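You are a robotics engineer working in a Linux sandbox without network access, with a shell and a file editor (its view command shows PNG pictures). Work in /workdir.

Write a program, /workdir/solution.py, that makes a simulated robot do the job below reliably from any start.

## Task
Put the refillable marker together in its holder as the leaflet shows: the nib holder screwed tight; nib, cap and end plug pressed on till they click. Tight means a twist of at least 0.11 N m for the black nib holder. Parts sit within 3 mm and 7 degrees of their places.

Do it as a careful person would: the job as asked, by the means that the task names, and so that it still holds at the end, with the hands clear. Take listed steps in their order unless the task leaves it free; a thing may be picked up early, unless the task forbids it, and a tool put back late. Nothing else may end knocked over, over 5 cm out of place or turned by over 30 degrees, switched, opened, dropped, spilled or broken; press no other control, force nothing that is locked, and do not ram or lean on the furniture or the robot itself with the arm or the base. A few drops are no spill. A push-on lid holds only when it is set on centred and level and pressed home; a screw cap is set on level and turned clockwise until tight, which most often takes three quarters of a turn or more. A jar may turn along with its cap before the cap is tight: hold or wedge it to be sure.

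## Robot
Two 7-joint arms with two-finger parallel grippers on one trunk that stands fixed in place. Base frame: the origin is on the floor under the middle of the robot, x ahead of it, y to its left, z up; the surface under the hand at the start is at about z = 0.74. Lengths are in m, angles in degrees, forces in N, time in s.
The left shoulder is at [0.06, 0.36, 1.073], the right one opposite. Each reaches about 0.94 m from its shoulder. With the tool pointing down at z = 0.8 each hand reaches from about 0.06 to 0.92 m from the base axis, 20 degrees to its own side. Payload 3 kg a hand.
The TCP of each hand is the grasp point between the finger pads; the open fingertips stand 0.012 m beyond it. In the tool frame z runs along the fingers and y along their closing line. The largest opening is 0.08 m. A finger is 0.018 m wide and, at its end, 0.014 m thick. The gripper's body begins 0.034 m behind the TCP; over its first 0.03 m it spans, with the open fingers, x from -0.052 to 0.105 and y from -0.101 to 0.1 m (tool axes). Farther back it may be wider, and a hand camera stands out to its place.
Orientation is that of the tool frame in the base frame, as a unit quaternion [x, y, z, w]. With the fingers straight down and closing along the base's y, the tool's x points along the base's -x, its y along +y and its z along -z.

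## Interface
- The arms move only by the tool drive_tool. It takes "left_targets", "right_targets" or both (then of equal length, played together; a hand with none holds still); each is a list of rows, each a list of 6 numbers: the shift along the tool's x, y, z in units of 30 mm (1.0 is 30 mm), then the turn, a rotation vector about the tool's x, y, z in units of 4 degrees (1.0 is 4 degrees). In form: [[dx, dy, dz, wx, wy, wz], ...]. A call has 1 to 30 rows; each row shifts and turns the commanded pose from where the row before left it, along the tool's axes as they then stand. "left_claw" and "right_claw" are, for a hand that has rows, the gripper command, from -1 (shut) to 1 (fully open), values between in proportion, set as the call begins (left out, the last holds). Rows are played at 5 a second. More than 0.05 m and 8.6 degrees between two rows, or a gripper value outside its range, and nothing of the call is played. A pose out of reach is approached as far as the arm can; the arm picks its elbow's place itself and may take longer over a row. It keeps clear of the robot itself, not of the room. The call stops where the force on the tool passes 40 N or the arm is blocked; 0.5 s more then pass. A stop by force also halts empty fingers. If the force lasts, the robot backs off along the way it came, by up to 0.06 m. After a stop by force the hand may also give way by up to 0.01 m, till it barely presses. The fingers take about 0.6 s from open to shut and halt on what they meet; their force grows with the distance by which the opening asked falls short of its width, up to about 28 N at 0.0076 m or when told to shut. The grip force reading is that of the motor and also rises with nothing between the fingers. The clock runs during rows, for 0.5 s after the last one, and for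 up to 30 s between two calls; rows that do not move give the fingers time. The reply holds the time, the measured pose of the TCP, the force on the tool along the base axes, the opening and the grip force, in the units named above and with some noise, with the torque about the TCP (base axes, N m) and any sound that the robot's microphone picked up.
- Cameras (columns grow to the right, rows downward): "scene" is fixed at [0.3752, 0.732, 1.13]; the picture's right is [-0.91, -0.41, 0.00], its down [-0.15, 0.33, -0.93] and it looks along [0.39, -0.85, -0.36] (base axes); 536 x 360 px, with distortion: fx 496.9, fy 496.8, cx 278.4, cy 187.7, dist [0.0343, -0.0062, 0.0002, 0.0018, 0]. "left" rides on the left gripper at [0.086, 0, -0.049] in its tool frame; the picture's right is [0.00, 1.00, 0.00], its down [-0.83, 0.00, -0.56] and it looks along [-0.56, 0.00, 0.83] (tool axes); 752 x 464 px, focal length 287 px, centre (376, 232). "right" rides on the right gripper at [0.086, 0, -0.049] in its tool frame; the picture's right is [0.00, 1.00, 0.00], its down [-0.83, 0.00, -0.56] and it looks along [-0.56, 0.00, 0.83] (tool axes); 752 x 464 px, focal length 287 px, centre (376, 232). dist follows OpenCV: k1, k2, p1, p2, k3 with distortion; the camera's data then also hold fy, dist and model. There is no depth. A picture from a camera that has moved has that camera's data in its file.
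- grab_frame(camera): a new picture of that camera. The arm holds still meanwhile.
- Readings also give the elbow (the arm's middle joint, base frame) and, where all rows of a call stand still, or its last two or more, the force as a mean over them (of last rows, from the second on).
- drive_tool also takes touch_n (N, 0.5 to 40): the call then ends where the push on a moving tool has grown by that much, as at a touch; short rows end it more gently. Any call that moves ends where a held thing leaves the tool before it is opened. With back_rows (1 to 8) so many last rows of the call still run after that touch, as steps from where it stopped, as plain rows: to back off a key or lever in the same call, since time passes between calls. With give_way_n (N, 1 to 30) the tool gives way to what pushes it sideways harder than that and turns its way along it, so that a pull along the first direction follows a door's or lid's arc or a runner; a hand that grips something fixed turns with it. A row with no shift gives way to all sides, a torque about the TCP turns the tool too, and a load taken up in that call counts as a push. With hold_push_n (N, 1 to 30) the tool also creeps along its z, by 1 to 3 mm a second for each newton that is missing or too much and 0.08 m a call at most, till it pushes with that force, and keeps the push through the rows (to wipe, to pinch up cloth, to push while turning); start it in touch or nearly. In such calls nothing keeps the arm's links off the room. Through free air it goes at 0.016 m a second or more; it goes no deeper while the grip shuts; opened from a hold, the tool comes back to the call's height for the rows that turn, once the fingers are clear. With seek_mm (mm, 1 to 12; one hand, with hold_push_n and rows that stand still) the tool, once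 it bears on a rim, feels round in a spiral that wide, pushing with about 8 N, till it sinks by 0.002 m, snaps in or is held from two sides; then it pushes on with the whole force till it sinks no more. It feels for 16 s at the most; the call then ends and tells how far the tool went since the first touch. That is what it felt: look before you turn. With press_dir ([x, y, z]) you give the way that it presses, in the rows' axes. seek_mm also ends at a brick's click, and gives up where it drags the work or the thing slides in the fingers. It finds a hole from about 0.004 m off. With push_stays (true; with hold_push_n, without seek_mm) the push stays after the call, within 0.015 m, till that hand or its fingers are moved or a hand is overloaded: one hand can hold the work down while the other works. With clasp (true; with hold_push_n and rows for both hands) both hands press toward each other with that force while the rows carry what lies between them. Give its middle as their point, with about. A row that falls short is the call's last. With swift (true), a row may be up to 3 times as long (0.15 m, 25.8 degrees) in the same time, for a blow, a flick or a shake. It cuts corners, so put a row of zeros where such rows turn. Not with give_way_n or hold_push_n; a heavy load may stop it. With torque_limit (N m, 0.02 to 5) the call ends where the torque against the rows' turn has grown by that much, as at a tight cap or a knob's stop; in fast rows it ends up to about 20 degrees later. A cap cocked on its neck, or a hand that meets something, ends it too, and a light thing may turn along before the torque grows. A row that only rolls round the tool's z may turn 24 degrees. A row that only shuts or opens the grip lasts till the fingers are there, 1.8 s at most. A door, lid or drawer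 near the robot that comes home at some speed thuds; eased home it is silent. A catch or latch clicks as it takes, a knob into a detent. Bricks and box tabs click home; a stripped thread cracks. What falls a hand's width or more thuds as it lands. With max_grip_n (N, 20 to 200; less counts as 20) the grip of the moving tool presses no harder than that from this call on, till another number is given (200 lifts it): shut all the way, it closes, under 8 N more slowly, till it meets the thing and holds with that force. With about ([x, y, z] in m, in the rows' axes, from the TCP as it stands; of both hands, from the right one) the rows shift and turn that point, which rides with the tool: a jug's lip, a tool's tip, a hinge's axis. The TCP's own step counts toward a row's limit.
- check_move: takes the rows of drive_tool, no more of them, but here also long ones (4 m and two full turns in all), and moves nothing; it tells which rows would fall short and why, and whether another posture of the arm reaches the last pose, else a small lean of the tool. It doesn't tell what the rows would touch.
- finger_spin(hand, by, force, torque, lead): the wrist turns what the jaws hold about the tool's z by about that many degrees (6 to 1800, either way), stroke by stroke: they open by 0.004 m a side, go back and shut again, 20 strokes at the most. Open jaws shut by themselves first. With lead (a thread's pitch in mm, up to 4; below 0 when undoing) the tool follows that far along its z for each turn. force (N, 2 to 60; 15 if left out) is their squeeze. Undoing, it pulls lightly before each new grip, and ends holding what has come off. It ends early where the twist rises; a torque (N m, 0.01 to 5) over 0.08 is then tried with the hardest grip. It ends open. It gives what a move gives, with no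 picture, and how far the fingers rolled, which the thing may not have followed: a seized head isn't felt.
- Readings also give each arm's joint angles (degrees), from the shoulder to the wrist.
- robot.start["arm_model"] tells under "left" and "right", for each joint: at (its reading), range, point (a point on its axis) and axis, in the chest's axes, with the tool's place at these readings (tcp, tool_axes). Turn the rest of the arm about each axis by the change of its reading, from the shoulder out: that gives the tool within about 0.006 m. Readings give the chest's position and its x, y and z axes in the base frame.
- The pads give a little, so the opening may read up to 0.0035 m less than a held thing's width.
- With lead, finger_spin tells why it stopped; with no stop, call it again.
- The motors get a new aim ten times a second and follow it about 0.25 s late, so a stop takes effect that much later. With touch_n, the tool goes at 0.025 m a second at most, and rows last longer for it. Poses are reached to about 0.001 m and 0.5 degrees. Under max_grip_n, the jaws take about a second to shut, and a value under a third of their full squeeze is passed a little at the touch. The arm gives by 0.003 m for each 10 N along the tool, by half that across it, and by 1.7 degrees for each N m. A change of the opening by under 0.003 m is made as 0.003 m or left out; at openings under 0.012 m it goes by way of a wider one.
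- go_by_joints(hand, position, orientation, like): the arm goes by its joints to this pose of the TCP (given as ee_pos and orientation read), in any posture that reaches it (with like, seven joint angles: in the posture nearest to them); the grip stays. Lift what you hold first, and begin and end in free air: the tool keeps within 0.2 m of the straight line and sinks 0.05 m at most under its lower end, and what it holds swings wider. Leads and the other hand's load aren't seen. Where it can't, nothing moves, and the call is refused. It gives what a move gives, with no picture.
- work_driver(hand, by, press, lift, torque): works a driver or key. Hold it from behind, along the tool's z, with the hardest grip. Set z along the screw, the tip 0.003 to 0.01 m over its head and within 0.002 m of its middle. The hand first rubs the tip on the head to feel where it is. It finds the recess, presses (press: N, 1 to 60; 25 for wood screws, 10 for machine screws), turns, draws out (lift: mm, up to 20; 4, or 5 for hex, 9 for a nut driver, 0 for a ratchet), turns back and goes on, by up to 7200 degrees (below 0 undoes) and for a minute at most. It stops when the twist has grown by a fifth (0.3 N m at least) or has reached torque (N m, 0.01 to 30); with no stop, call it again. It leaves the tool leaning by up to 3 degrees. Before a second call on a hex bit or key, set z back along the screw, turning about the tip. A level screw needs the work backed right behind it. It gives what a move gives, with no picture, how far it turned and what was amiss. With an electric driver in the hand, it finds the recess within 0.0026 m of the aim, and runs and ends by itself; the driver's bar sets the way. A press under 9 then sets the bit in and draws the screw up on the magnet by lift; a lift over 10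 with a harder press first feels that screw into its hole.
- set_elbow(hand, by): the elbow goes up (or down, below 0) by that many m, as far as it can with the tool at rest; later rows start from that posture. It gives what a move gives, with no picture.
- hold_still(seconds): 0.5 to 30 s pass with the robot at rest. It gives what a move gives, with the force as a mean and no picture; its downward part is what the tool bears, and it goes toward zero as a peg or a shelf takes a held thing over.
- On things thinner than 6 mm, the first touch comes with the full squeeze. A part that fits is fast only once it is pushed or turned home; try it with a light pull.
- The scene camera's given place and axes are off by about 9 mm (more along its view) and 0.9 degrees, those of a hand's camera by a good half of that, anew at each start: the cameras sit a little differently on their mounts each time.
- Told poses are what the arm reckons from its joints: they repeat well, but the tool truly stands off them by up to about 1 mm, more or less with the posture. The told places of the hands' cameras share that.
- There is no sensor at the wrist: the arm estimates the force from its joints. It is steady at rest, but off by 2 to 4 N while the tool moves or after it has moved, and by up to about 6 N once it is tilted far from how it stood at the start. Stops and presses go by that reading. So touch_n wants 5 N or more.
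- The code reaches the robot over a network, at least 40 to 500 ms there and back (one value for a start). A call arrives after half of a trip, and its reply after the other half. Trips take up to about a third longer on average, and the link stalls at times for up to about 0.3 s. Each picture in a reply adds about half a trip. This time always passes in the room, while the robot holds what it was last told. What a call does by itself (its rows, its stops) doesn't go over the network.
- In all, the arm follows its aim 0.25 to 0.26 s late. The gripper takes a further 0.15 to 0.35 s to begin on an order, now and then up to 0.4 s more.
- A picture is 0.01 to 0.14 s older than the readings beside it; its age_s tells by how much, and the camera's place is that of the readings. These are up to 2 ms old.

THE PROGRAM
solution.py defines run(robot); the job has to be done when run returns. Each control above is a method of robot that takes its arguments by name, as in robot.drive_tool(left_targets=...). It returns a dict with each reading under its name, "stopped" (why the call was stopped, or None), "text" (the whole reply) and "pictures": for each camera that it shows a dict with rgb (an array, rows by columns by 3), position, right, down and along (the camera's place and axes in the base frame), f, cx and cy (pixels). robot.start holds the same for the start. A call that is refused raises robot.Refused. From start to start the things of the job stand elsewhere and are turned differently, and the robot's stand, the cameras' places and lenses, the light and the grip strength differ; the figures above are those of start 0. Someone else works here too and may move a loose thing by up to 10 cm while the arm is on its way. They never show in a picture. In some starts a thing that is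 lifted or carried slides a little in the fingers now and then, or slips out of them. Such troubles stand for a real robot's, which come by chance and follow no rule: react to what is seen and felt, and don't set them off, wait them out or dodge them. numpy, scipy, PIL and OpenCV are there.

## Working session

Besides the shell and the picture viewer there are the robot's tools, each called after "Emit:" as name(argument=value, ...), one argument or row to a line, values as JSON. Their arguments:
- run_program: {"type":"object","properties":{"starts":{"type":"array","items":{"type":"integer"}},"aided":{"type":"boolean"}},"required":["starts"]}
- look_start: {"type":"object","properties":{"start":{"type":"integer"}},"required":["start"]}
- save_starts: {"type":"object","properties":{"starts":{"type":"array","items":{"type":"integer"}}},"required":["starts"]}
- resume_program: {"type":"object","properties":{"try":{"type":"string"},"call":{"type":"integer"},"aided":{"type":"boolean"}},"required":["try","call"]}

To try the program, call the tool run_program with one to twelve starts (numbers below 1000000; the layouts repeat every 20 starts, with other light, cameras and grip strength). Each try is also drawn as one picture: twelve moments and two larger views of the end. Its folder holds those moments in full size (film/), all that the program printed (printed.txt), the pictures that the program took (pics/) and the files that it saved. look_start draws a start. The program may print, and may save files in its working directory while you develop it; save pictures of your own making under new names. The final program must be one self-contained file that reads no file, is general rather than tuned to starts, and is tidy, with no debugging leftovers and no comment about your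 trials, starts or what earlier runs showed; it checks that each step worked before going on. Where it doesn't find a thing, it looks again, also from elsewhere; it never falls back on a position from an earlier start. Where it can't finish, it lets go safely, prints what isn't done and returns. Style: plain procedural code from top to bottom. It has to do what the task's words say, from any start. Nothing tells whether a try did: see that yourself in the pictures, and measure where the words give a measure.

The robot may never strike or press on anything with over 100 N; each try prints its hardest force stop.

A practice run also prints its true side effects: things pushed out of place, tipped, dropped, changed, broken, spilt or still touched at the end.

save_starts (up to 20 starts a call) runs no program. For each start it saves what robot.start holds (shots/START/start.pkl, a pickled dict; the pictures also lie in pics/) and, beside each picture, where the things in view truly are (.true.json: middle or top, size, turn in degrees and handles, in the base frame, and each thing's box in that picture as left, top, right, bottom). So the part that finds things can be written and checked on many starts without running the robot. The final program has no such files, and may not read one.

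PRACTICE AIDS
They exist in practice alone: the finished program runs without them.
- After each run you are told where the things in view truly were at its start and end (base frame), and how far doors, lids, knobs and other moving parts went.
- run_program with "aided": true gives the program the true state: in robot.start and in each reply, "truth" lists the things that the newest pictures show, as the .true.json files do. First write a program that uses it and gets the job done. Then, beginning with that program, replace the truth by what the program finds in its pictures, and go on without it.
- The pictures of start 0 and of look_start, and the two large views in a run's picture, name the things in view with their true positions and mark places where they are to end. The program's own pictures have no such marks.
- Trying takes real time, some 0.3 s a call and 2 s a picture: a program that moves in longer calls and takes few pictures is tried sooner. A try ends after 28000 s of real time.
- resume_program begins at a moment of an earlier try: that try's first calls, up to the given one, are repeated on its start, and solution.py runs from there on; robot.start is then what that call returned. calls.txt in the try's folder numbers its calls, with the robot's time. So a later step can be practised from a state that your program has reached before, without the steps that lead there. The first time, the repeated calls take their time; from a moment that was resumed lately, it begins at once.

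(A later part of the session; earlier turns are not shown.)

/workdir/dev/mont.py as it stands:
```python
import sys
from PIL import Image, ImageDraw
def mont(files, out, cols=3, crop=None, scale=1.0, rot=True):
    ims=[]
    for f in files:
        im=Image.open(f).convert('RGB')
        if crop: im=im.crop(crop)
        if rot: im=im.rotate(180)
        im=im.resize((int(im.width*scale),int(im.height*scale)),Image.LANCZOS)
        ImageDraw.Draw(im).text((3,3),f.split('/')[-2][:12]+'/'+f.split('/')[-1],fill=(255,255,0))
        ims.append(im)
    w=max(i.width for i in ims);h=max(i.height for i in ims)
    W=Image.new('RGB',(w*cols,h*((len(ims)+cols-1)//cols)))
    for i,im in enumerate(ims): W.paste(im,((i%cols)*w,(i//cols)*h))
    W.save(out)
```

View /workdir/m1.png

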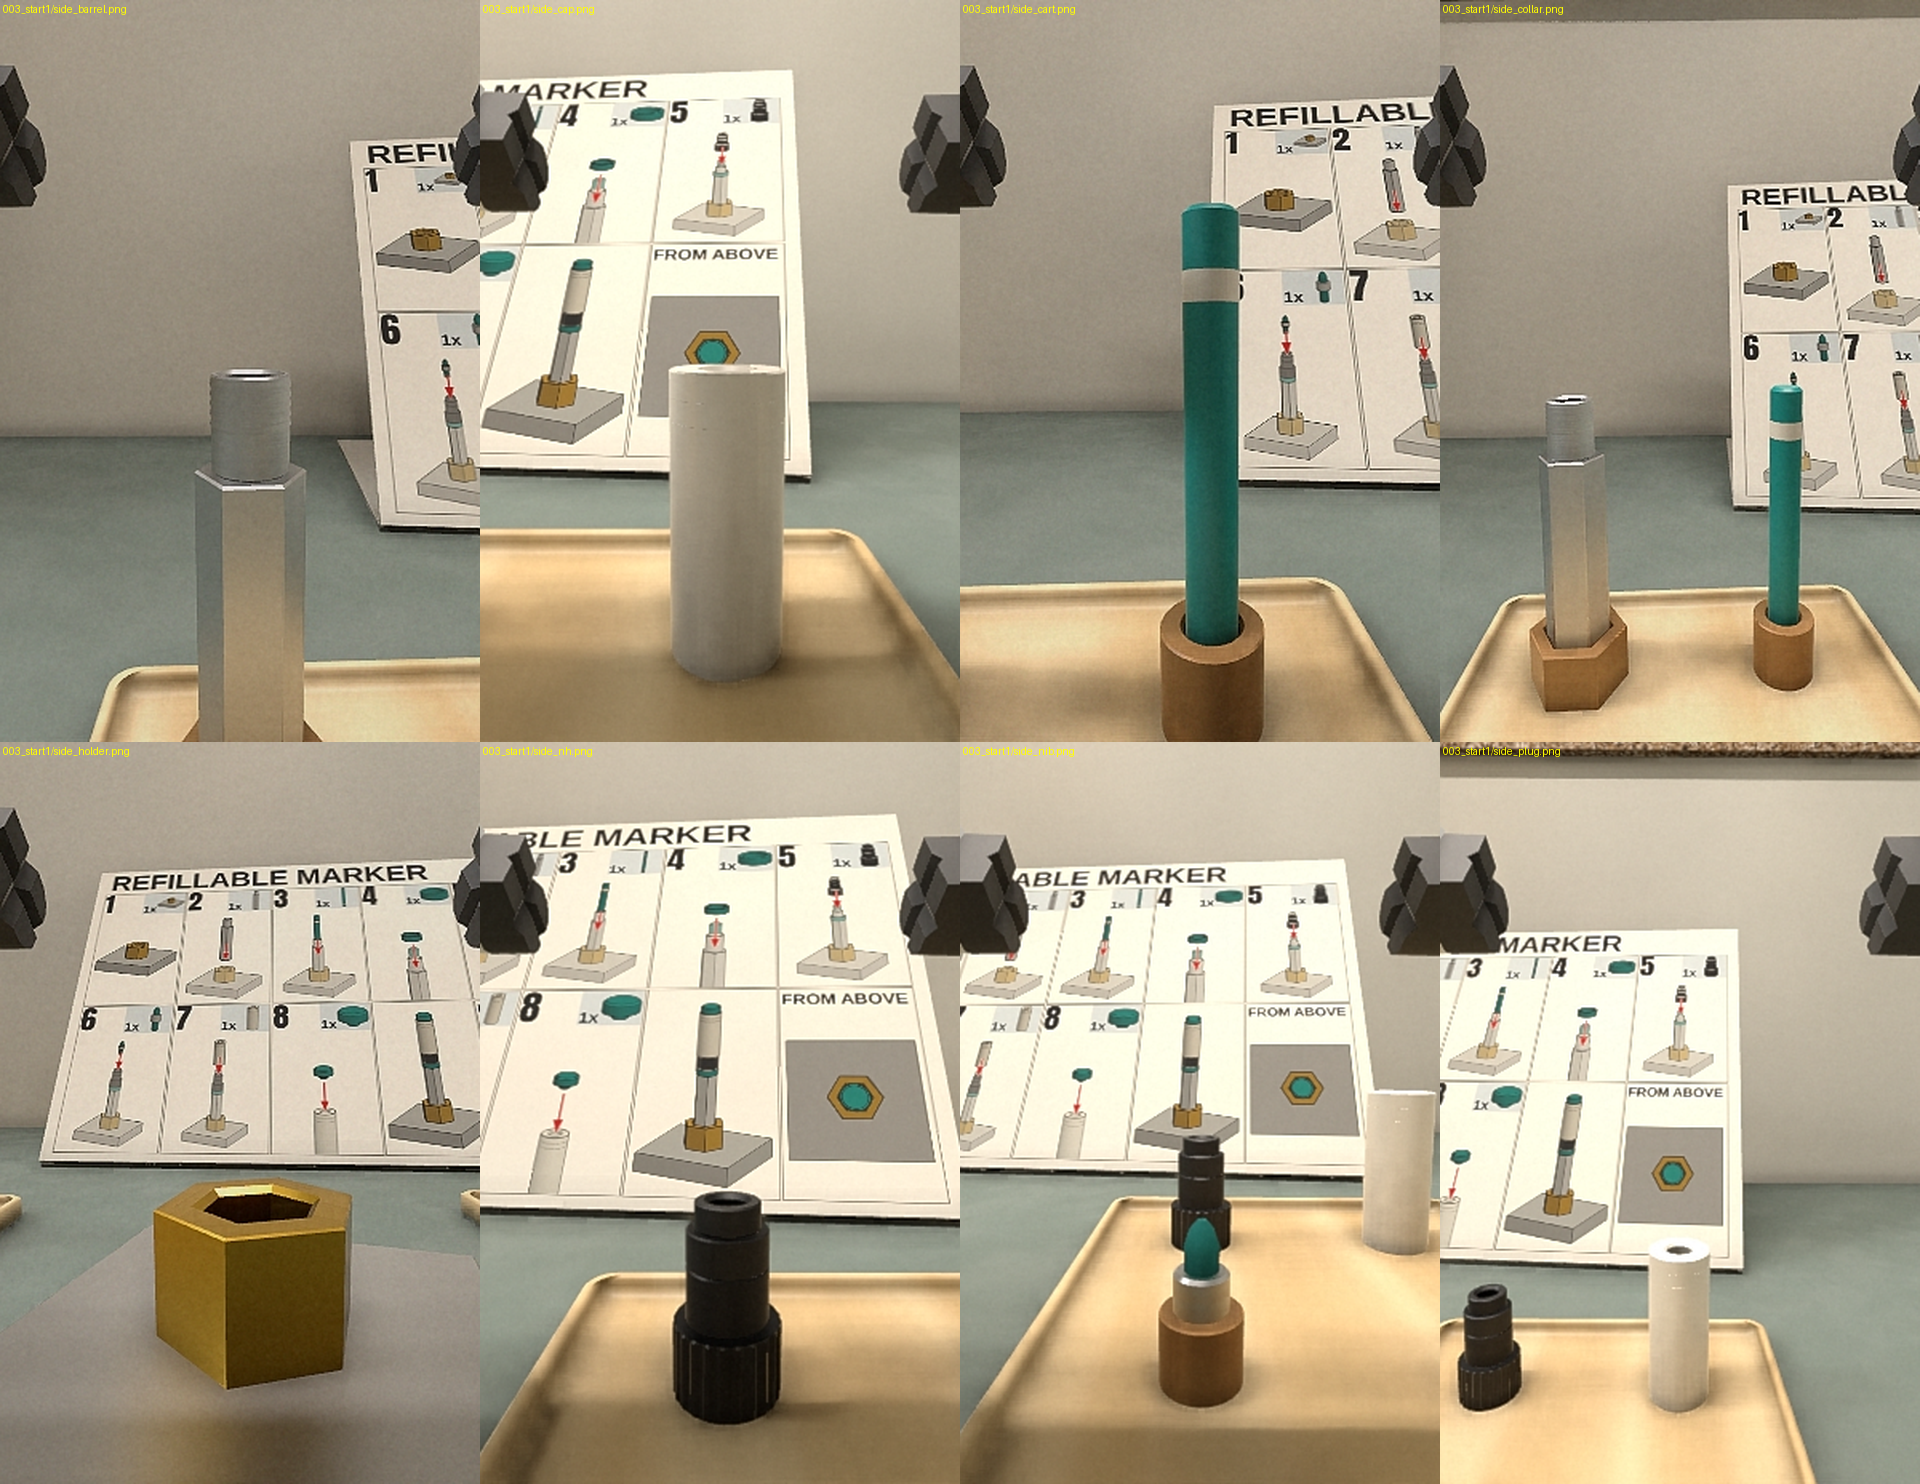

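View /workdir/m2.png

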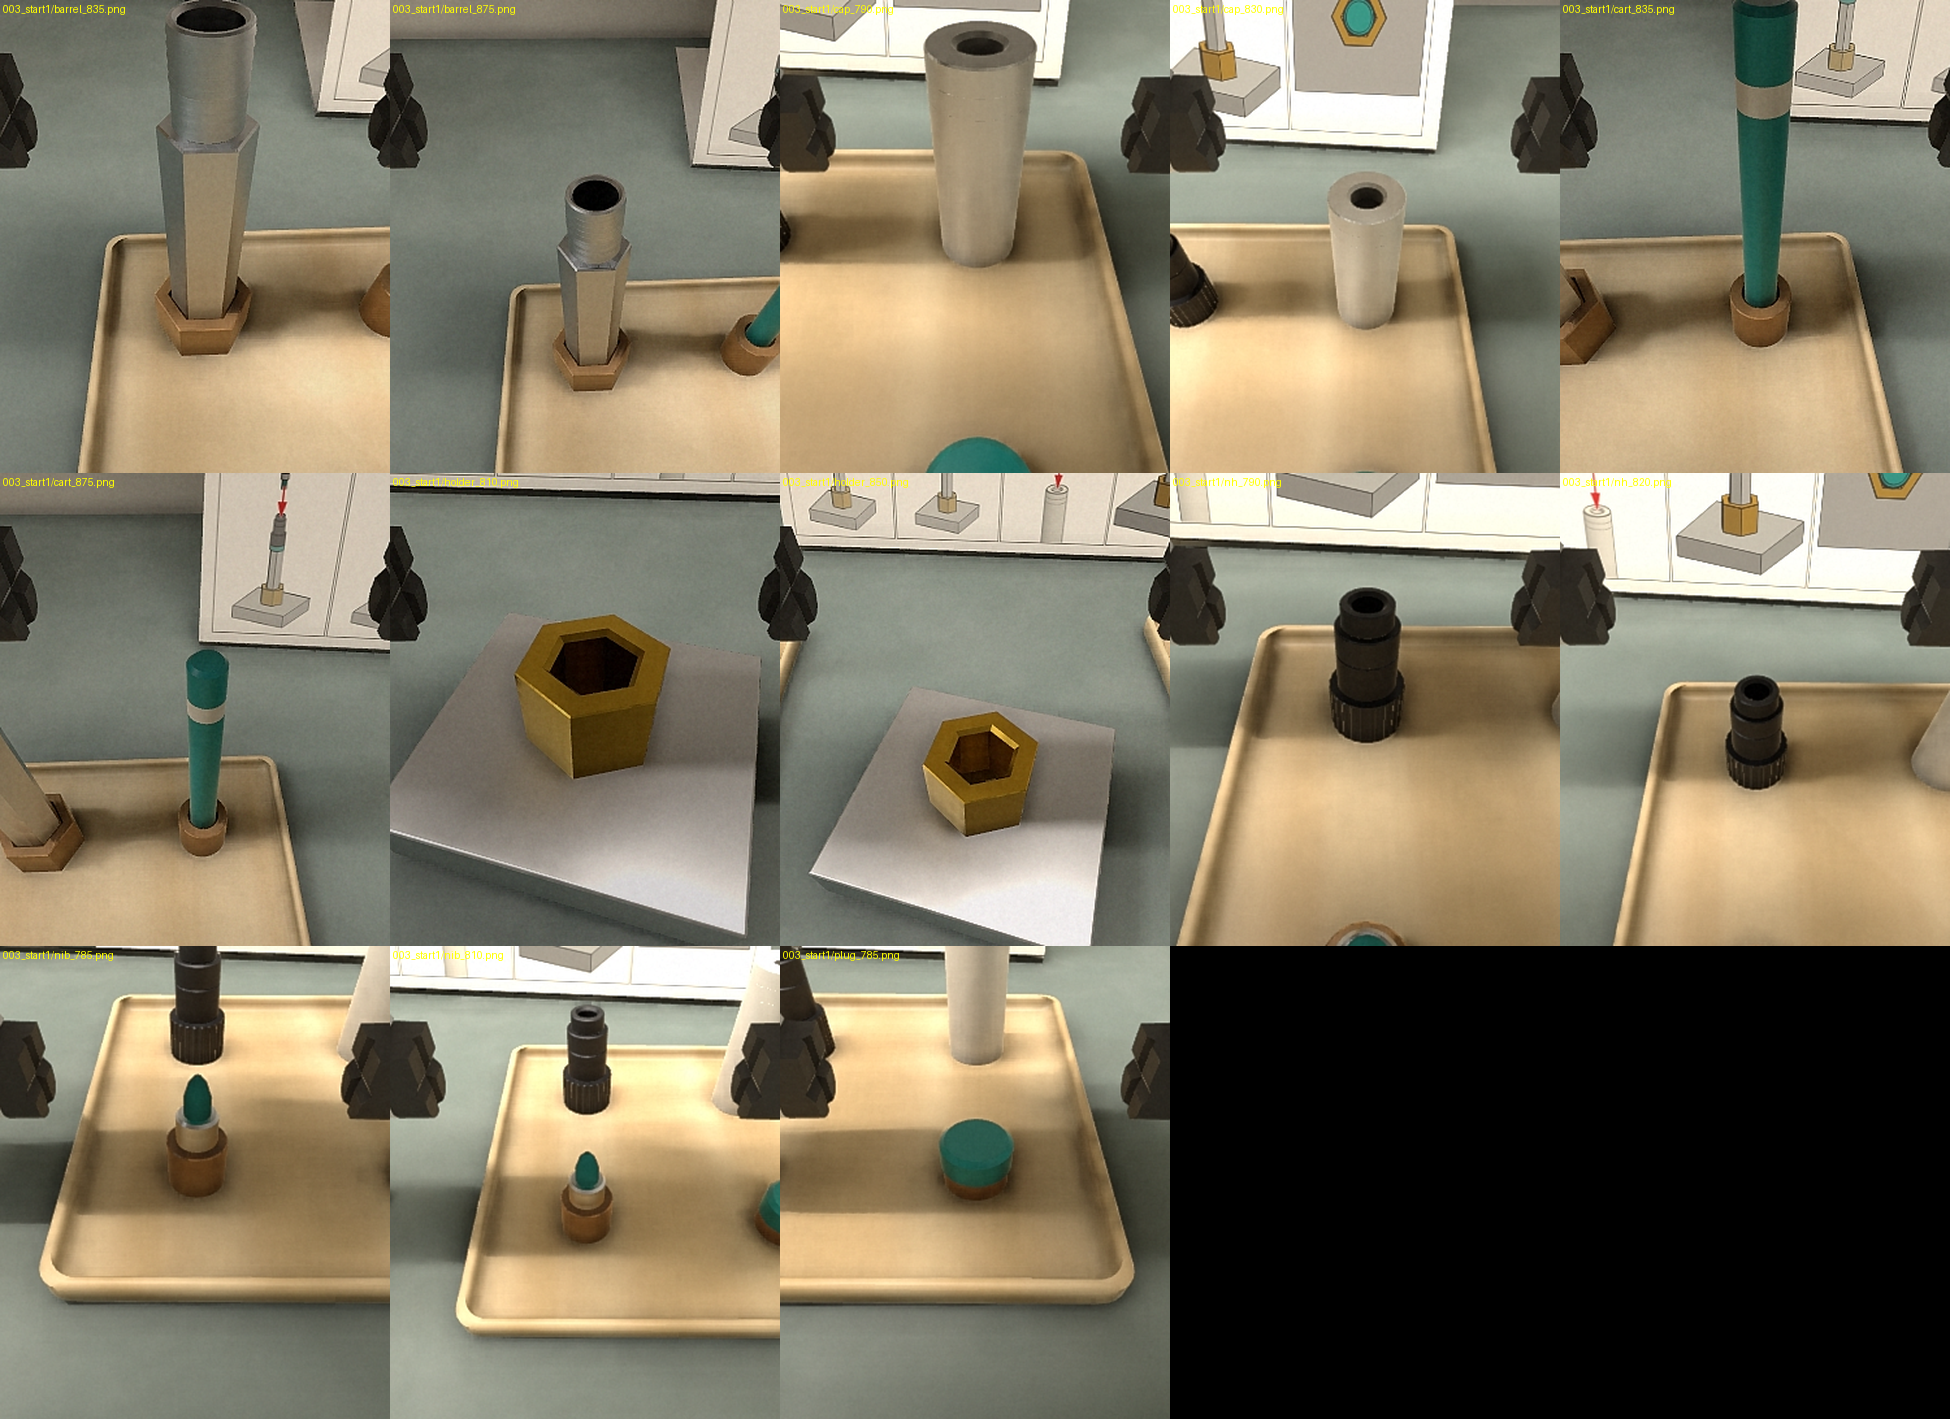

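```bash
cd /workdir; python3 -c "
import json,pickle,numpy as np
for i in range(20):
    T={}
    for c in ['scene','left','right']:
        for t in json.load(open(f'shots/{i}/pics/000_{c}.true.json'))['things']: T[t['name']]=t
    L=np.array([.06,.36]);R=np.array([.06,-.36])
    d=lambda n,s: round(float(np.linalg.norm(np.array(T[n]['centre'][:2])-s)),3) if n in T else None
    h=T['steel marker holder']
    lf=T.get('marker leaflet')
    print(i,h['centre'][:2],h['yaw'],'L',d('steel marker holder',L),'R',d('steel marker holder',R),'| bar',d('marker barrel',L),'cart',d('teal ink cartridge',L),'nh',d('black nib holder',R),'| yaws',T['barrel tray']['yaw'],T['nib tray']['yaw'],'| leaf',lf and (lf['centre'],lf['yaw']), [n for n in T if n not in ('steel marker holder','marker barrel','teal ink cartridge','teal collar','black nib holder','felt nib','white marker cap','teal end plug','nib tray','barrel tray','marker leaflet')])
"
python3 -c "
import pickle
for i in range(20):
    s=pickle.load(open(f'shots/{i}/start.pkl','rb'))
    print(i,[(c,p['f'],p['cx'],p['cy'],p.get('dist') is not None, p['rgb'].shape) for c,p in s['pictures'].items() if c!='scene'], s['chest position'], s['arm_model']['left']['point'][0])
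"
```

```text
0 [0.698, 0.084] -163.0 L 0.695 R 0.777 | bar 0.676 cart 0.659 nh 0.724 | yaws -111.0 -90.0 | leaf None []
1 [0.585, 0.016] -17.0 L 0.628 R 0.646 | bar 0.621 cart 0.642 nh 0.66 | yaws -88.0 -90.0 | leaf ([0.906, -0.048, 0.873], -94.0) []
2 [0.586, 0.071] -36.0 L 0.6 R 0.68 | bar 0.623 cart 0.62 nh 0.679 | yaws -100.0 -90.0 | leaf ([0.893, 0.096, 0.873], -92.0) []
3 [0.649, 0.019] 89.0 L 0.681 R 0.7 | bar 0.634 cart 0.631 nh 0.657 | yaws -104.0 -95.0 | leaf ([0.868, 0.139, 0.873], -88.0) []
4 [0.598, 0.079] 109.0 L 0.607 R 0.694 | bar 0.607 cart 0.634 nh 0.679 | yaws -75.0 -90.0 | leaf ([0.885, 0.0, 0.873], -87.0) []
5 [0.782, -0.037] -101.0 L 0.824 R 0.791 | bar 0.716 cart 0.759 nh 0.741 | yaws -69.0 -90.0 | leaf None []
6 [0.649, 0.071] 63.0 L 0.656 R 0.73 | bar 0.618 cart 0.629 nh 0.679 | yaws -89.0 -90.0 | leaf None []
7 [0.694, -0.003] -67.0 L 0.731 R 0.728 | bar 0.629 cart 0.647 nh 0.66 | yaws -90.0 -90.0 | leaf ([0.909, -0.091, 0.873], -95.0) []
8 [0.794, 0.029] 73.0 L 0.805 R 0.831 | bar 0.716 cart 0.733 nh 0.754 | yaws -88.0 -90.0 | leaf None []
9 [0.603, -0.026] -26.0 L 0.666 R 0.637 | bar 0.633 cart 0.668 nh 0.644 | yaws -81.0 -90.0 | leaf ([0.876, -0.019, 0.873], -97.0) []
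10 [0.697, 0.062] 14.0 L 0.703 R 0.764 | bar 0.616 cart 0.617 nh 0.677 | yaws -95.0 -94.0 | leaf ([0.885, 0.113, 0.873], -86.0) []
11 [0.644, -0.041] 53.0 L 0.708 R 0.665 | bar 0.687 cart 0.715 nh 0.692 | yaws -86.0 -90.0 | leaf ([0.922, -0.162, 0.873], -91.0) []
12 [0.665, -0.101] 171.0 L 0.761 R 0.658 | bar 0.698 cart 0.721 nh 0.682 | yaws -92.0 -95.0 | leaf None []
13 [0.58, 0.015] -164.0 L 0.624 R 0.641 | bar 0.624 cart 0.64 nh 0.66 | yaws -92.0 -90.0 | leaf None []
14 [0.696, -0.025] -167.0 L 0.743 R 0.719 | bar 0.629 cart 0.658 nh 0.644 | yaws -83.0 -90.0 | leaf ([0.904, 0.003, 0.873], -95.0) []
15 [0.699, 0.039] -134.0 L 0.715 R 0.753 | bar 0.678 cart 0.695 nh 0.707 | yaws -90.0 -90.0 | leaf ([0.968, 0.11, 0.873], -94.0) []
16 [0.664, 0.028] -156.0 L 0.689 R 0.718 | bar 0.626 cart 0.642 nh 0.66 | yaws -89.0 -90.0 | leaf None []
17 [0.741, 0.141] 15.0 L 0.715 R 0.845 | bar 0.667 cart 0.66 nh 0.749 | yaws -98.0 -96.0 | leaf None []
18 [0.716, 0.023] -3.0 L 0.737 R 0.76 | bar 0.678 cart 0.695 nh 0.712 | yaws -90.0 -97.0 | leaf ([0.928, -0.004, 0.873], -92.0) []
19 [0.591, 0.043] 140.0 L 0.618 R 0.667 | bar 0.626 cart 0.629 nh 0.66 | yaws -100.0 -91.0 | leaf ([0.868, 0.043, 0.873], -87.0) []
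0 [('right', 287.1, 376.0, 232.0, False, (464, 752, 3)), ('left', 287.1, 376.0, 232.0, False, (464, 752, 3))] [0.0001, 0.0, 1.073] [0.06, 0.36, 0.0]
1 [('right', 287.1, 376.0, 232.0, False, (464, 752, 3)), ('left', 287.1, 376.0, 232.0, False, (464, 752, 3))] [0.0002, 0.0, 1.0729] [0.06, 0.36, 0.0]
2 [('right', 287.1, 376.0, 232.0, False, (464, 752, 3)), ('left', 287.1, 376.0, 232.0, False, (464, 752, 3))] [0.0001, -0.0001, 1.0731] [0.06, 0.36, 0.0]
3 [('right', 287.1, 376.0, 232.0, False, (464, 752, 3)), ('left', 287.1, 376.0, 232.0, False, (464, 752, 3))] [0.0, -0.0001, 1.0731] [0.06, 0.36, 0.0]
4 [('right', 287.1, 376.0, 232.0, False, (464, 752, 3)), ('left', 287.1, 376.0, 232.0, False, (464, 752, 3))] [-0.0, -0.0, 1.073] [0.06, 0.36, 0.0]
5 [('right', 287.1, 376.0, 232.0, False, (464, 752, 3)), ('left', 287.1, 376.0, 232.0, False, (464, 752, 3))] [-0.0, 0.0001, 1.0731] [0.06, 0.36, 0.0]
6 [('right', 287.1, 376.0, 232.0, False, (464, 752, 3)), ('left', 287.1, 376.0, 232.0, False, (464, 752, 3))] [-0.0001, 0.0, 1.0729] [0.06, 0.36, 0.0]
7 [('right', 287.1, 376.0, 232.0, False, (464, 752, 3)), ('left', 287.1, 376.0, 232.0, False, (464, 752, 3))] [0.0, 0.0001, 1.0731] [0.06, 0.36, 0.0]
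8 [('right', 287.1, 376.0, 232.0, False, (464, 752, 3)), ('left', 287.1, 376.0, 232.0, False, (464, 752, 3))] [0.0002, 0.0, 1.073] [0.06, 0.36, 0.0]
9 [('right', 287.1, 376.0, 232.0, False, (464, 752, 3)), ('left', 287.1, 376.0, 232.0, False, (464, 752, 3))] [0.0001, -0.0, 1.073] [0.06, 0.36, 0.0]
10 [('right', 287.1, 376.0, 232.0, False, (464, 752, 3)), ('left', 287.1, 376.0, 232.0, False, (464, 752, 3))] [0.0001, 0.0002, 1.0729] [0.06, 0.36, 0.0]
11 [('right', 287.1, 376.0, 232.0, False, (464, 752, 3)), ('left', 287.1, 376.0, 232.0, False, (464, 752, 3))] [-0.0002, -0.0001, 1.073] [0.06, 0.36, 0.0]
12 [('right', 287.1, 376.0, 232.0, False, (464, 752, 3)), ('left', 287.1, 376.0, 232.0, False, (464, 752, 3))] [0.0001, 0.0, 1.0729] [0.06, 0.36, 0.0]
13 [('right', 287.1, 376.0, 232.0, False, (464, 752, 3)), ('left', 287.1, 376.0, 232.0, False, (464, 752, 3))] [0.0001, -0.0001, 1.073] [0.06, 0.36, 0.0]
14 [('right', 287.1, 376.0, 232.0, False, (464, 752, 3)), ('left', 287.1, 376.0, 232.0, False, (464, 752, 3))] [-0.0, -0.0001, 1.073] [0.06, 0.36, 0.0]
15 [('right', 287.1, 376.0, 232.0, False, (464, 752, 3)), ('left', 287.1, 376.0, 232.0, False, (464, 752, 3))] [0.0001, 0.0001, 1.0729] [0.06, 0.36, 0.0]
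16 [('right', 287.1, 376.0, 232.0, False, (464, 752, 3)), ('left', 287.1, 376.0, 232.0, False, (464, 752, 3))] [0.0, -0.0001, 1.0731] [0.06, 0.36, 0.0]
17 [('right', 287.1, 376.0, 232.0, False, (464, 752, 3)), ('left', 287.1, 376.0, 232.0, False, (464, 752, 3))] [-0.0, -0.0002, 1.0729] [0.06, 0.36, 0.0]
18 [('right', 287.1, 376.0, 232.0, False, (464, 752, 3)), ('left', 287.1, 376.0, 232.0, False, (464, 752, 3))] [0.0001, -0.0, 1.0731] [0.06, 0.36, 0.0]
19 [('right', 287.1, 376.0, 232.0, False, (464, 752, 3)), ('left', 287.1, 376.0, 232.0, False, (464, 752, 3))] [-0.0, -0.0002, 1.0731] [0.06, 0.36, 0.0]
```

```bash
cd /workdir; cat > dev/base.py <<'EOF'
import numpy as np, cv2, pickle, time
from scipy.spatial.transform import Rotation as Rot

DOWN = np.array([[-1., 0, 0], [0, 1, 0], [0, 0, -1]])
S = {'cmd': {}}

def Rz(d): return Rot.from_euler('z', d, degrees=True).as_matrix()
def Ry(d): return Rot.from_euler('y', d, degrees=True).as_matrix()
def Rx(d): return Rot.from_euler('x', d, degrees=True).as_matrix()

def note(r):
    S['r'] = r
    return r

def pose(h):
    r = S['r']
    return np.array(r[h + '_ee_pos']), Rot.from_quat(r[h + '_orientation']).as_matrix()

def rows_to(p0, R0, p1, R1, step=0.03, turn=7.0):
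    rv = Rot.from_matrix(R0.T @ R1).as_rotvec()
    n = int(max(1, np.ceil(np.linalg.norm(p1 - p0) / step), np.ceil(np.degrees(np.linalg.norm(rv)) / turn)))
    rows = []
    for i in range(n):
        Ri = R0 @ Rot.from_rotvec(rv * i / n).as_matrix()
        rows.append(list(Ri.T @ (p1 - p0) / n / 0.03) + list(np.degrees(rv) / n / 4))
    return [[float(x) for x in r] for r in rows]

KNOWN = ('text', 'pictures', 'truth', 'time_s', 'chest position', 'chest axes', 'stopped')
def show(tag, h):
    r = S['r']
    p, R = pose(h)
    e = np.round(Rot.from_matrix(R @ DOWN.T).as_euler('xyz', degrees=True), 1)
    extra = {k: v for k, v in r.items() if k not in KNOWN and not k.startswith(('left', 'right'))}
    print(tag, h[0], np.round(p * 1000, 1), e, 'F', r[h + '_force'], 'M', r[h + '_moment'], 'op', r[h + '_opening'], r[h + '_gripper_force'], 't', r['time_s'], r['stopped'] or '', extra or '')

def move(robot, h, p, R=None, step=0.03, tag='move', **kw):
    p0, R0 = S['cmd'].get(h) or pose(h)
    R = R0 if R is None else R
    p = np.array(p, float)
    rows = rows_to(p0, R0, p, R, step)
    S['cmd'][h] = (p, R)
    while rows:
        r = note(robot.drive_tool(**{h + '_targets': rows[:30]}, **kw))
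        rows = rows[30:]
        if r['stopped'] or 'hold_push_n' in kw or 'give_way_n' in kw: S['cmd'][h] = None; break
    show(tag, h)
    return r

def still(robot, h, n=1, tag='still', **kw):
    r = note(robot.drive_tool(**{h + '_targets': [[0] * 6] * n}, **kw))
    if r['stopped'] or 'hold_push_n' in kw or 'give_way_n' in kw: S['cmd'][h] = None
    show(tag, h)
    return r

def grip(robot, h, w, **kw):
    return still(robot, h, 1, 'grip', **{h + '_claw': w / 0.04 - 1}, **kw)

def snap(robot, cam, name):
    r = robot.grab_frame(camera=cam)
    r = dict(r); r['last'] = {k: v for k, v in S['r'].items() if k != 'pictures'}
    pickle.dump(r, open(name + '.pkl', 'wb'))
    cv2.imwrite(name + '.png', r['pictures'][cam]['rgb'][:, :, ::-1])
    return r

def truth(r, name):
    for t in r['truth']:
        if t['name'] == name: return t
def tell(r, *names):
    for n in names:
        for t in r['truth']:
            if n in t['name']: print('   truth', t['name'], t['centre'], t['yaw'], t['tilt'], t['foot_top_z'])
EOF
cat > dev/e3.py <<'EOF'
def run(robot):
    note(robot.start)
    T = {t['name']: np.array(t['centre']) for t in robot.start['truth']}
    H = T['steel marker holder']
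    h = 'left'
    move(robot, 'right', [0.55, -0.33, 1.0], DOWN)
    c = T['marker barrel']
    R = Rz(-28) @ DOWN
    move(robot, h, [c[0], c[1], 0.9], R, left_claw=0.0)
    move(robot, h, [c[0], c[1], 0.822], R)
    snap(robot, h, 'b_pre')
    grip(robot, h, 0)
    tell(snap(robot, h, 'b_grip'), 'barrel')
    move(robot, h, [c[0], c[1], 0.90], R, step=0.015)
    tell(snap(robot, h, 'b_lift'), 'barrel')
    R = Rz(-17) @ DOWN
    move(robot, h, [H[0], H[1], 0.95], R)
    move(robot, h, [H[0], H[1], 0.875], R)
    tell(snap(robot, h, 'b_over'), 'barrel', 'steel')
    move(robot, h, [H[0], H[1], 0.82], R, step=0.005, touch_n=6)
    tell(snap(robot, h, 'b_in'), 'barrel', 'steel')
    grip(robot, h, 0.04)
    tell(snap(robot, h, 'b_rel'), 'barrel', 'steel')
    move(robot, h, [H[0], H[1], 0.92], R)
    c = T['teal ink cartridge']
    move(robot, h, [c[0], c[1], 0.92], DOWN)
    move(robot, h, [c[0], c[1], 0.845], DOWN)
    snap(robot, h, 'c_pre')
    grip(robot, h, 0)
    tell(snap(robot, h, 'c_grip'), 'cartr')
    move(robot, h, [c[0], c[1], 0.99], step=0.015)
    move(robot, h, [H[0], H[1], 0.99])
    move(robot, h, [H[0], H[1], 0.975])
    tell(snap(robot, h, 'c_over'), 'cartr', 'barrel')
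    move(robot, h, [H[0], H[1], 0.88], step=0.005, touch_n=6)
    tell(snap(robot, h, 'c_in'), 'cartr', 'barrel')
    grip(robot, h, 0.04)
    tell(snap(robot, h, 'c_rel'), 'cartr', 'barrel')
    move(robot, h, [H[0], H[1], 0.92])
    snap(robot, h, 'c_up')
    c = T['teal collar']
    move(robot, h, [c[0], c[1], 0.92], DOWN)
    move(robot, h, [c[0], c[1], 0.79], DOWN)
    snap(robot, h, 'r_above')
    move(robot, h, [c[0], c[1], 0.76], DOWN, touch_n=6)
    snap(robot, h, 'r_pre')
    grip(robot, h, 0)
    tell(snap(robot, h, 'r_grip'), 'collar')
    move(robot, h, [c[0], c[1], 0.80], step=0.015)
    tell(snap(robot, h, 'r_lift'), 'collar')
    move(robot, h, [c[0], c[1], 0.91])
    move(robot, h, [H[0], H[1], 0.91])
    move(robot, h, [H[0], H[1], 0.89])
    tell(snap(robot, h, 'r_over'), 'collar', 'barrel')
    move(robot, h, [H[0], H[1], 0.845], step=0.005, touch_n=6)
    tell(snap(robot, h, 'r_in'), 'collar', 'barrel')
    grip(robot, h, 0.04)
    move(robot, h, [H[0], H[1], 0.90])
    tell(snap(robot, h, 'r_rel'), 'collar', 'barrel', 'cartr')
    move(robot, h, [0.55, 0.33, 1.0], DOWN)
EOF
cat dev/base.py dev/e3.py > solution.py
```

```text
(no output)
```

Emit:
run_program(
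  starts=[1],
  aided=true,
)

```text
start 1: the program ran to its end; ended at 61 s after 50 calls; force stops 0; side effects: none; picture: runs/004_start1/film.png
truly, at the start (base frame, m): steel marker holder middle [0.585, 0.016, 0.764], turned -17.0 degrees; marker barrel middle [0.67, 0.244, 0.797], turned -88.0 degrees; teal ink cartridge middle [0.673, 0.168, 0.799], turned -88.0 degrees; teal collar middle [0.594, 0.203, 0.754], turned -88.0 degrees; black nib holder middle [0.679, -0.132, 0.766], turned -90.0 degrees; felt nib middle [0.599, -0.132, 0.764], turned -90.0 degrees; white marker cap middle [0.679, -0.208, 0.775], turned -90.0 degrees; teal end plug middle [0.599, -0.208, 0.754], turned -90.0 degrees; barrel tray middle [0.632, 0.204, 0.753], turned -88.0 degrees; nib tray middle [0.639, -0.17, 0.75], turned -90.0 degrees; marker leaflet middle [0.906, -0.048, 0.873], turned -94.0 degrees
truly, at the end (base frame, m): steel marker holder middle [0.591, 0.027, 0.764], turned -10.0 degrees; marker barrel middle [0.591, 0.027, 0.814], turned -70.0 degrees; teal ink cartridge middle [0.591, 0.022, 0.906], turned -78.0 degrees; teal collar middle [0.593, 0.049, 0.774], turned -10.0 degrees; black nib holder middle [0.679, -0.132, 0.766], turned -90.0 degrees; felt nib middle [0.599, -0.132, 0.764], turned -90.0 degrees; white marker cap middle [0.679, -0.208, 0.775], turned -90.0 degrees; teal end plug middle [0.599, -0.208, 0.754], turned -90.0 degrees; barrel tray middle [0.632, 0.205, 0.753], turned -87.0 degrees; nib tray middle [0.639, -0.17, 0.75], turned -90.0 degrees
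F [2.1, 0.3, 13.9] M [0.15, 0.26, 0.05] op 0.0402 0.0 t 36.4  
move l [594.  203.4 919.8] [ 0.  -0.2  0. ] F [-0.3, -2.1, 0.5] M [0.21, -0.19, 0.0] op 0.0402 0.0 t 39.1  
move l [594.6 203.2 790.5] [ 0.1 -0.1  0.1] F [0.4, -0.8, 0.3] M [0.1, 0.03, 0.02] op 0.0402 0.1 t 40.9  
move l [594.5 204.3 760.3] [ 0.1 -0.1  0.1] F [-1.8, 0.2, 0.5] M [0.02, -0.26, 0.21] op 0.0402 0.1 t 43.2  
grip l [594.9 203.1 760.6] [ 0.1 -0.1  0.1] F [-1.9, -1.0, 0.2] M [-0.02, -0.3, 0.15] op 0.0226 24.6 t 45.0  
   truth teal collar [0.594, 0.203, 0.754] -87.0 1 [0.75, 0.758]
move l [594.9 203.5 800.8] [ 0.1 -0.1  0.1] F [0.1, 0.3, -0.1] M [-0.15, -0.14, 0.05] op 0.0226 25.2 t 46.7  
   truth teal collar [0.594, 0.204, 0.794] -87.0 1 [0.79, 0.798]
move l [593.6 203.2 909.5] [ 0.1 -0.   0.1] F [0.1, 0.5, -1.0] M [0.03, 0.17, 0.0] op 0.0226 25.2 t 48.6  
move l [585.1  17.2 910. ] [-0.2 -0.5 -0.2] F [-1.1, 1.9, 0.6] M [-0.06, -0.04, -0.22] op 0.0226 25.4 t 50.8  
move l [585.8  16.  892. ] [-0.8 -0.5 -0.1] F [0.5, 2.0, 4.9] M [-0.62, 0.16, 0.19] op 0.0226 25.0 t 51.7  
   truth teal collar [0.585, 0.016, 0.886] -87.0 2 [0.881, 0.89]
   truth marker barrel [0.585, -0.015, 0.827] -66.0 31 [0.775, 0.88]
   truth barrel tray [0.632, 0.205, 0.753] -87.0 0 [0.74, 0.767]
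move l [586.   16.8 862.6] [-1.1 -0.3 -0.1] F [0.4, 2.3, 1.9] M [-0.18, 0.04, -0.12] op 0.0226 25.1 t 54.6 stopped in row 9 (left hand): the force on the tool changed by as much as was asked; the commanded pose now lies on the row's line, as far along as the tool got {'stopped in row 9 (left hand)': "the force on the tool changed by as much as was asked; the commanded pose now lies on the row's line, as far along as the tool got"}
   truth teal collar [0.585, 0.017, 0.856] -87.0 2 [0.852, 0.861]
   truth marker barrel [0.582, -0.023, 0.828] -64.0 37 [0.776, 0.879]
   truth barrel tray [0.632, 0.205, 0.753] -87.0 0 [0.74, 0.767]
grip l [586.2  16.5 863.6] [-0.6 -0.5 -0.1] F [0.4, 2.9, 1.7] M [-0.31, 0.09, -0.17] op 0.0398 0.0 t 56.3  
move l [584.1  16.1 899.3] [-0.3 -0.3 -0.1] F [-0.2, 3.4, -0.8] M [-0.36, 0.03, -0.26] op 0.0398 0.0 t 57.5  
   truth teal collar [0.589, 0.026, 0.801] -53.0 62 [0.785, 0.817]
   truth marker barrel [0.584, -0.014, 0.827] -66.0 30 [0.774, 0.88]
   truth barrel tray [0.632, 0.205, 0.753] -87.0 0 [0.74, 0.767]
   truth teal ink cartridge [0.578, -0.063, 0.904] -74.0 36 [0.856, 0.952]
move l [ 548.7  328.9 1003.1] [0.6 0.1 0. ] F [0.3, -0.2, -0.4] M [-0.05, -0.08, 0.06] op 0.0398 0.0 t 61.1
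```

```bash
cd /workdir; head -48 runs/004_start1/printed.txt | cut -c1-260; python3 -c "
import sys,glob; sys.path.insert(0,'dev')
from mont import mont
d='runs/004_start1/'
mont([d+n+'.png' for n in 'b_pre b_grip b_over b_in b_rel c_grip c_over c_in c_rel r_above r_pre r_lift'.split()],'m1.png',6,(236,0,516,464),1.15)
"
```

```text
move r [ 550.2 -329.8 1000.1] [0. 0. 0.] F [-0.6, -0.9, -0.4] M [0.02, 0.05, 0.01] op 0.08 0.0 t 1.4  
move l [669.8 244.7 899.6] [ -0.    0.1 -27.8] F [-0.9, -0.2, -0.1] M [0.08, -0.14, 0.08] op 0.0402 0.0 t 3.2  
move l [670.8 243.5 822.5] [ -0.    0.1 -27.9] F [-0.7, -1.6, 0.5] M [0.1, -0.04, 0.07] op 0.0402 0.0 t 4.6  
grip l [670.4 244.  822.3] [ -0.    0.1 -27.9] F [-0.5, -0.6, 0.9] M [0.02, -0.05, 0.06] op 0.0199 25.1 t 6.5  
   truth marker barrel [0.671, 0.244, 0.798] -88.0 0 [0.745, 0.85]
   truth barrel tray [0.632, 0.204, 0.753] -88.0 0 [0.74, 0.767]
move l [670.  244.1 900. ] [ -0.    0.1 -27.9] F [-0.2, 0.0, -1.8] M [-0.02, 0.01, -0.13] op 0.0199 24.6 t 8.8  
   truth marker barrel [0.67, 0.244, 0.875] -88.0 0 [0.823, 0.928]
   truth barrel tray [0.632, 0.204, 0.753] -88.0 0 [0.74, 0.767]
move l [585.6  16.3 950.4] [  0.1   0.1 -17.1] F [-0.2, -0.6, -0.1] M [0.05, -0.05, 0.14] op 0.0199 25.2 t 11.8  
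move l [585.3  15.9 875.2] [  0.    0.  -17.2] F [0.1, 0.2, 1.0] M [-0.02, -0.01, 0.09] op 0.0199 25.0 t 13.1  
   truth marker barrel [0.585, 0.016, 0.851] -77.0 0 [0.798, 0.903]
   truth barrel tray [0.632, 0.204, 0.753] -88.0 0 [0.74, 0.767]
   truth steel marker holder [0.585, 0.016, 0.764] -17.0 0 [0.74, 0.788]
move l [584.8  15.5 839.3] [ -0.    0.1 -17.2] F [-1.2, -0.1, -0.1] M [0.03, -0.12, 0.14] op 0.0199 24.4 t 16.4 stopped in row 10 (left hand): the force on the tool changed by as much as was asked; the commanded pose now lies on the row's line, as far along as
   truth marker barrel [0.585, 0.016, 0.815] -77.0 0 [0.762, 0.867]
   truth barrel tray [0.632, 0.204, 0.753] -88.0 0 [0.74, 0.767]
   truth steel marker holder [0.585, 0.016, 0.764] -17.0 0 [0.74, 0.788]
grip l [584.8  15.5 839.2] [ -0.    0.1 -17.2] F [-1.3, -0.4, -0.5] M [0.04, -0.13, 0.14] op 0.0402 0.2 t 18.1  
   truth marker barrel [0.585, 0.016, 0.815] -77.0 0 [0.762, 0.867]
   truth barrel tray [0.632, 0.204, 0.753] -88.0 0 [0.74, 0.767]
   truth steel marker holder [0.585, 0.016, 0.764] -17.0 0 [0.74, 0.788]
move l [585.1  17.1 919.4] [  0.   -0.1 -16.7] F [-1.6, -0.7, 0.4] M [0.14, -0.12, 0.02] op 0.0402 0.1 t 19.9  
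move l [673.1 168.4 920.1] [-0.2  0.1  0.2] F [-1.8, -1.5, -1.1] M [0.1, -0.22, 0.06] op 0.0402 0.1 t 21.9  
move l [673.  168.9 845.3] [-0.1  0.1  0.1] F [0.3, 0.1, 1.4] M [-0.03, 0.01, 0.02] op 0.0402 0.1 t 23.2  
grip l [672.9 169.1 845. ] [-0.1  0.1  0.2] F [-0.1, 0.5, 0.6] M [-0.1, -0.04, 0.05] op 0.0113 25.6 t 25.0  
   truth teal ink cartridge [0.673, 0.169, 0.799] -88.0 0 [0.745, 0.853]
move l [672.3 169.  990.1] [-0.1  0.1  0.2] F [0.5, -0.2, -3.0] M [0.07, -0.04, -0.17] op 0.0113 24.8 t 28.2  
move l [585.   17.2 990.4] [-0.1  0.   0.2] F [2.2, -0.2, 0.5] M [-0.03, 0.17, 0.01] op 0.0113 24.8 t 30.1  
move l [584.5  16.7 974.7] [-0.1  0.1  0.2] F [0.2, -0.8, -0.5] M [0.09, 0.0, 0.19] op 0.0113 25.6 t 31.1  
   truth teal ink cartridge [0.585, 0.017, 0.929] -88.0 0 [0.875, 0.983]
   truth marker barrel [0.585, 0.016, 0.815] -77.0 0 [0.762, 0.867]
   truth barrel tray [0.632, 0.206, 0.753] -88.0 0 [0.74, 0.767]
move l [585.1  16.5 962.5] [-0.2  0.1  0.2] F [0.0, -0.8, 0.5] M [0.01, -0.05, 0.11] op 0.0113 25.2 t 33.1 stopped in row 4 (left hand): the force on the tool changed by as much as was asked; the commanded pose now lies on the row's line, as far along as the t
   truth teal ink cartridge [0.585, 0.017, 0.917] -88.0 0 [0.863, 0.971]
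   truth marker barrel [0.585, 0.016, 0.815] -77.0 0 [0.762, 0.867]
   truth barrel tray [0.632, 0.206, 0.753] -88.0 0 [0.74, 0.767]
grip l [585.1  16.5 962.5] [-0.1  0.1  0.2] F [-0.2, -0.7, 0.6] M [0.04, -0.06, 0.11] op 0.0402 0.0 t 34.9  
   truth teal ink cartridge [0.585, 0.017, 0.917] -88.0 0 [0.863, 0.971]
   truth marker barrel [0.585, 0.016, 0.815] -77.0 0 [0.762, 0.867]
   truth barrel tray [0.632, 0.206, 0.753] -88.0 0 [0.74, 0.767]
move l [586.3  15.6 927. ] [-0.3 -0.3  0.2] F [2.1, 0.3, 13.9] M [0.15, 0.26, 0.05] op 0.0402 0.0 t 36.4  
move l [594.  203.4 919.8] [ 0.  -0.2  0. ] F [-0.3, -2.1, 0.5] M [0.21, -0.19, 0.0] op 0.0402 0.0 t 39.1  
move l [594.6 203.2 790.5] [ 0.1 -0.1  0.1] F [0.4, -0.8, 0.3] M [0.1, 0.03, 0.02] op 0.0402 0.1 t 40.9  
move l [594.5 204.3 760.3] [ 0.1 -0.1  0.1] F [-1.8, 0.2, 0.5] M [0.02, -0.26, 0.21] op 0.0402 0.1 t 43.2  
grip l [594.9 203.1 760.6] [ 0.1 -0.1  0.1] F [-1.9, -1.0, 0.2] M [-0.02, -0.3, 0.15] op 0.0226 24.6 t 45.0  
   truth teal collar [0.594, 0.203, 0.754] -87.0 1 [0.75, 0.758]
move l [594.9 203.5 800.8] [ 0.1 -0.1  0.1] F [0.1, 0.3, -0.1] M [-0.15, -0.14, 0.05] op 0.0226 25.2 t 46.7  
```

View /workdir/m1.png

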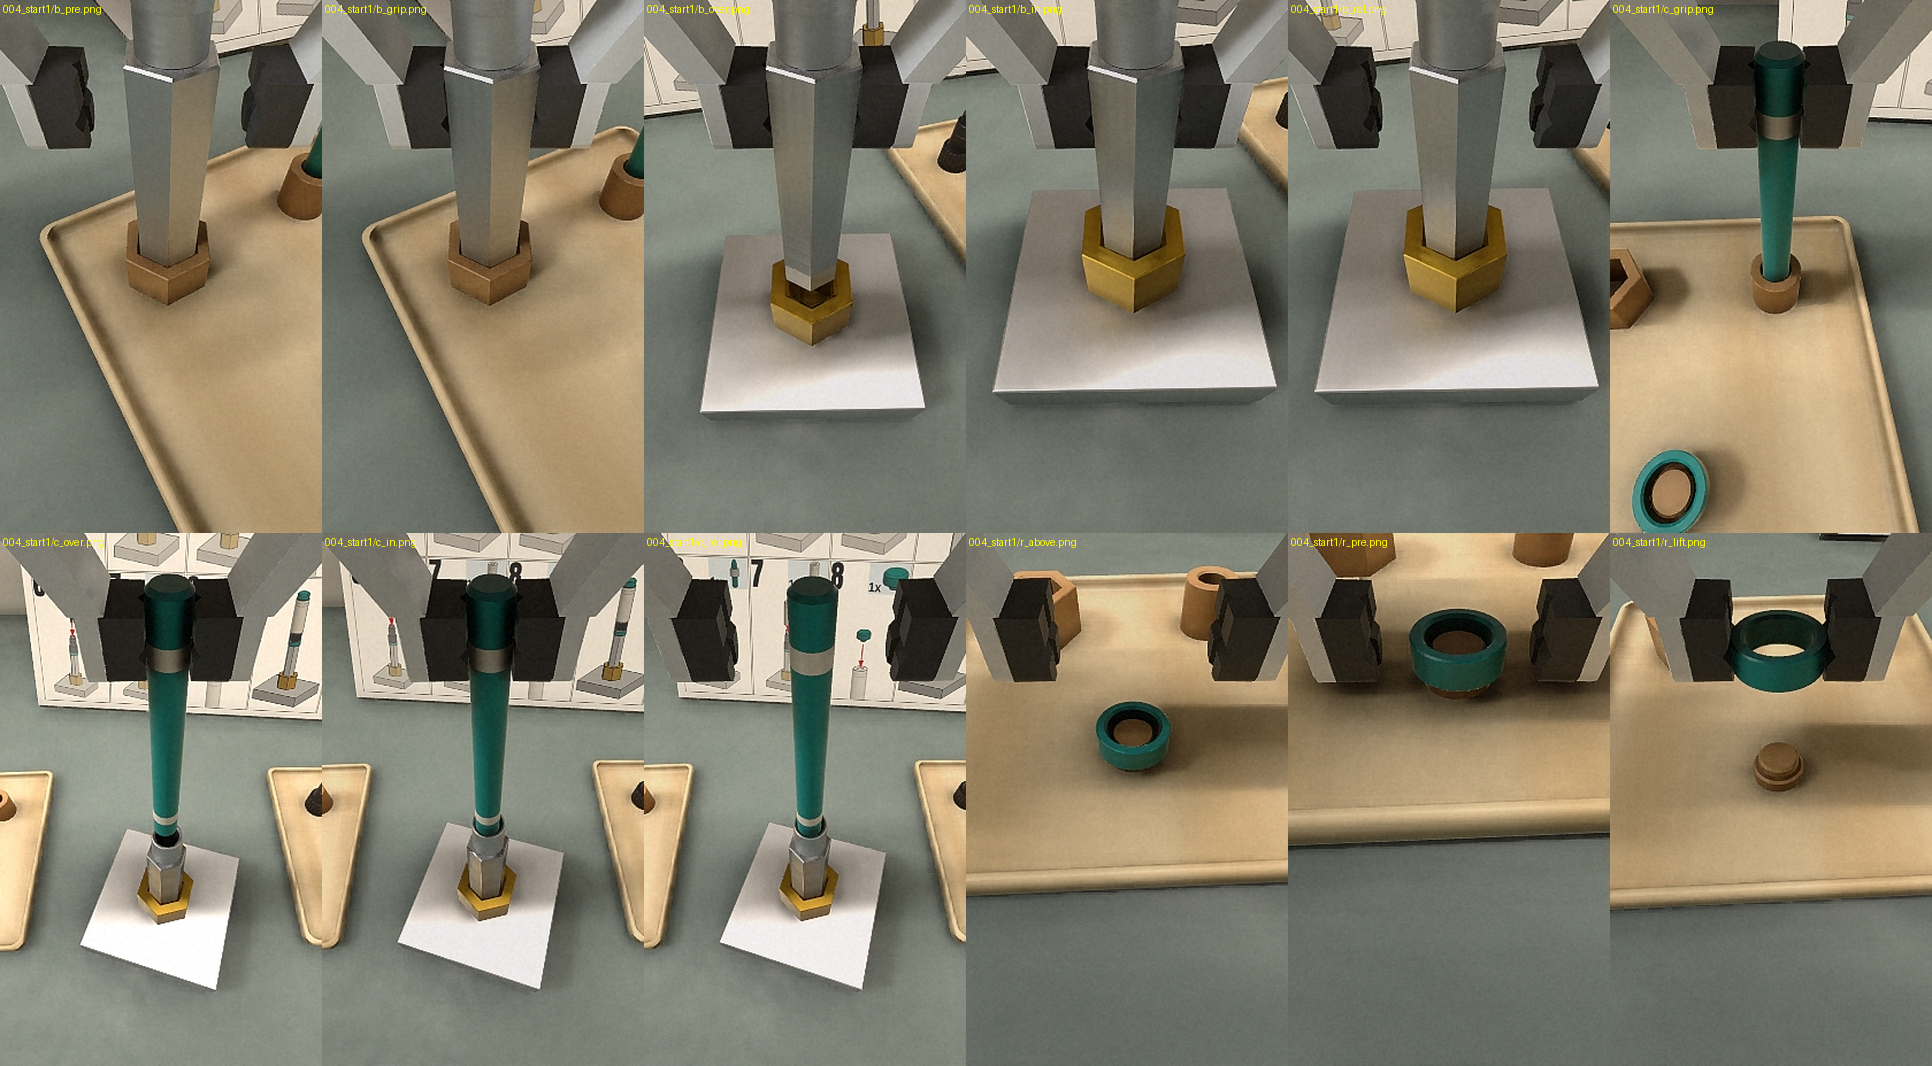

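```bash
cd /workdir; sed -n 20,32p runs/004_start1/calls.txt; cat > dev/e4.py <<'EOF'
def run(robot):
    print(robot.start.keys())
    note(robot.start)
    h = 'left'
    if 'left_ee_pos' not in robot.start: note(robot.hold_still(seconds=0.5))
    p, R = pose(h)
    for k in range(12):
        p = p - [0, 0, 0.002]
        r = move(robot, h, p)
        if r['left_force'][2] > 22: break
    tell(snap(robot, h, 'c_in'), 'cartr', 'barrel')
    move(robot, h, [p[0], p[1], 0.865], step=0.005, touch_n=20)
    tell(snap(robot, h, 'c_in2'), 'cartr', 'barrel')
EOF
cat dev/base.py dev/e4.py > solution.py
```

```text
20 25.0 s drive_tool
21 25.2 s grab_frame
22 28.2 s drive_tool
23 30.1 s drive_tool
24 31.1 s drive_tool
25 31.3 s grab_frame
26 33.1 s drive_tool
27 33.4 s grab_frame
28 34.9 s drive_tool
29 35.1 s grab_frame
30 36.4 s drive_tool
31 36.6 s grab_frame
32 39.1 s drive_tool
```

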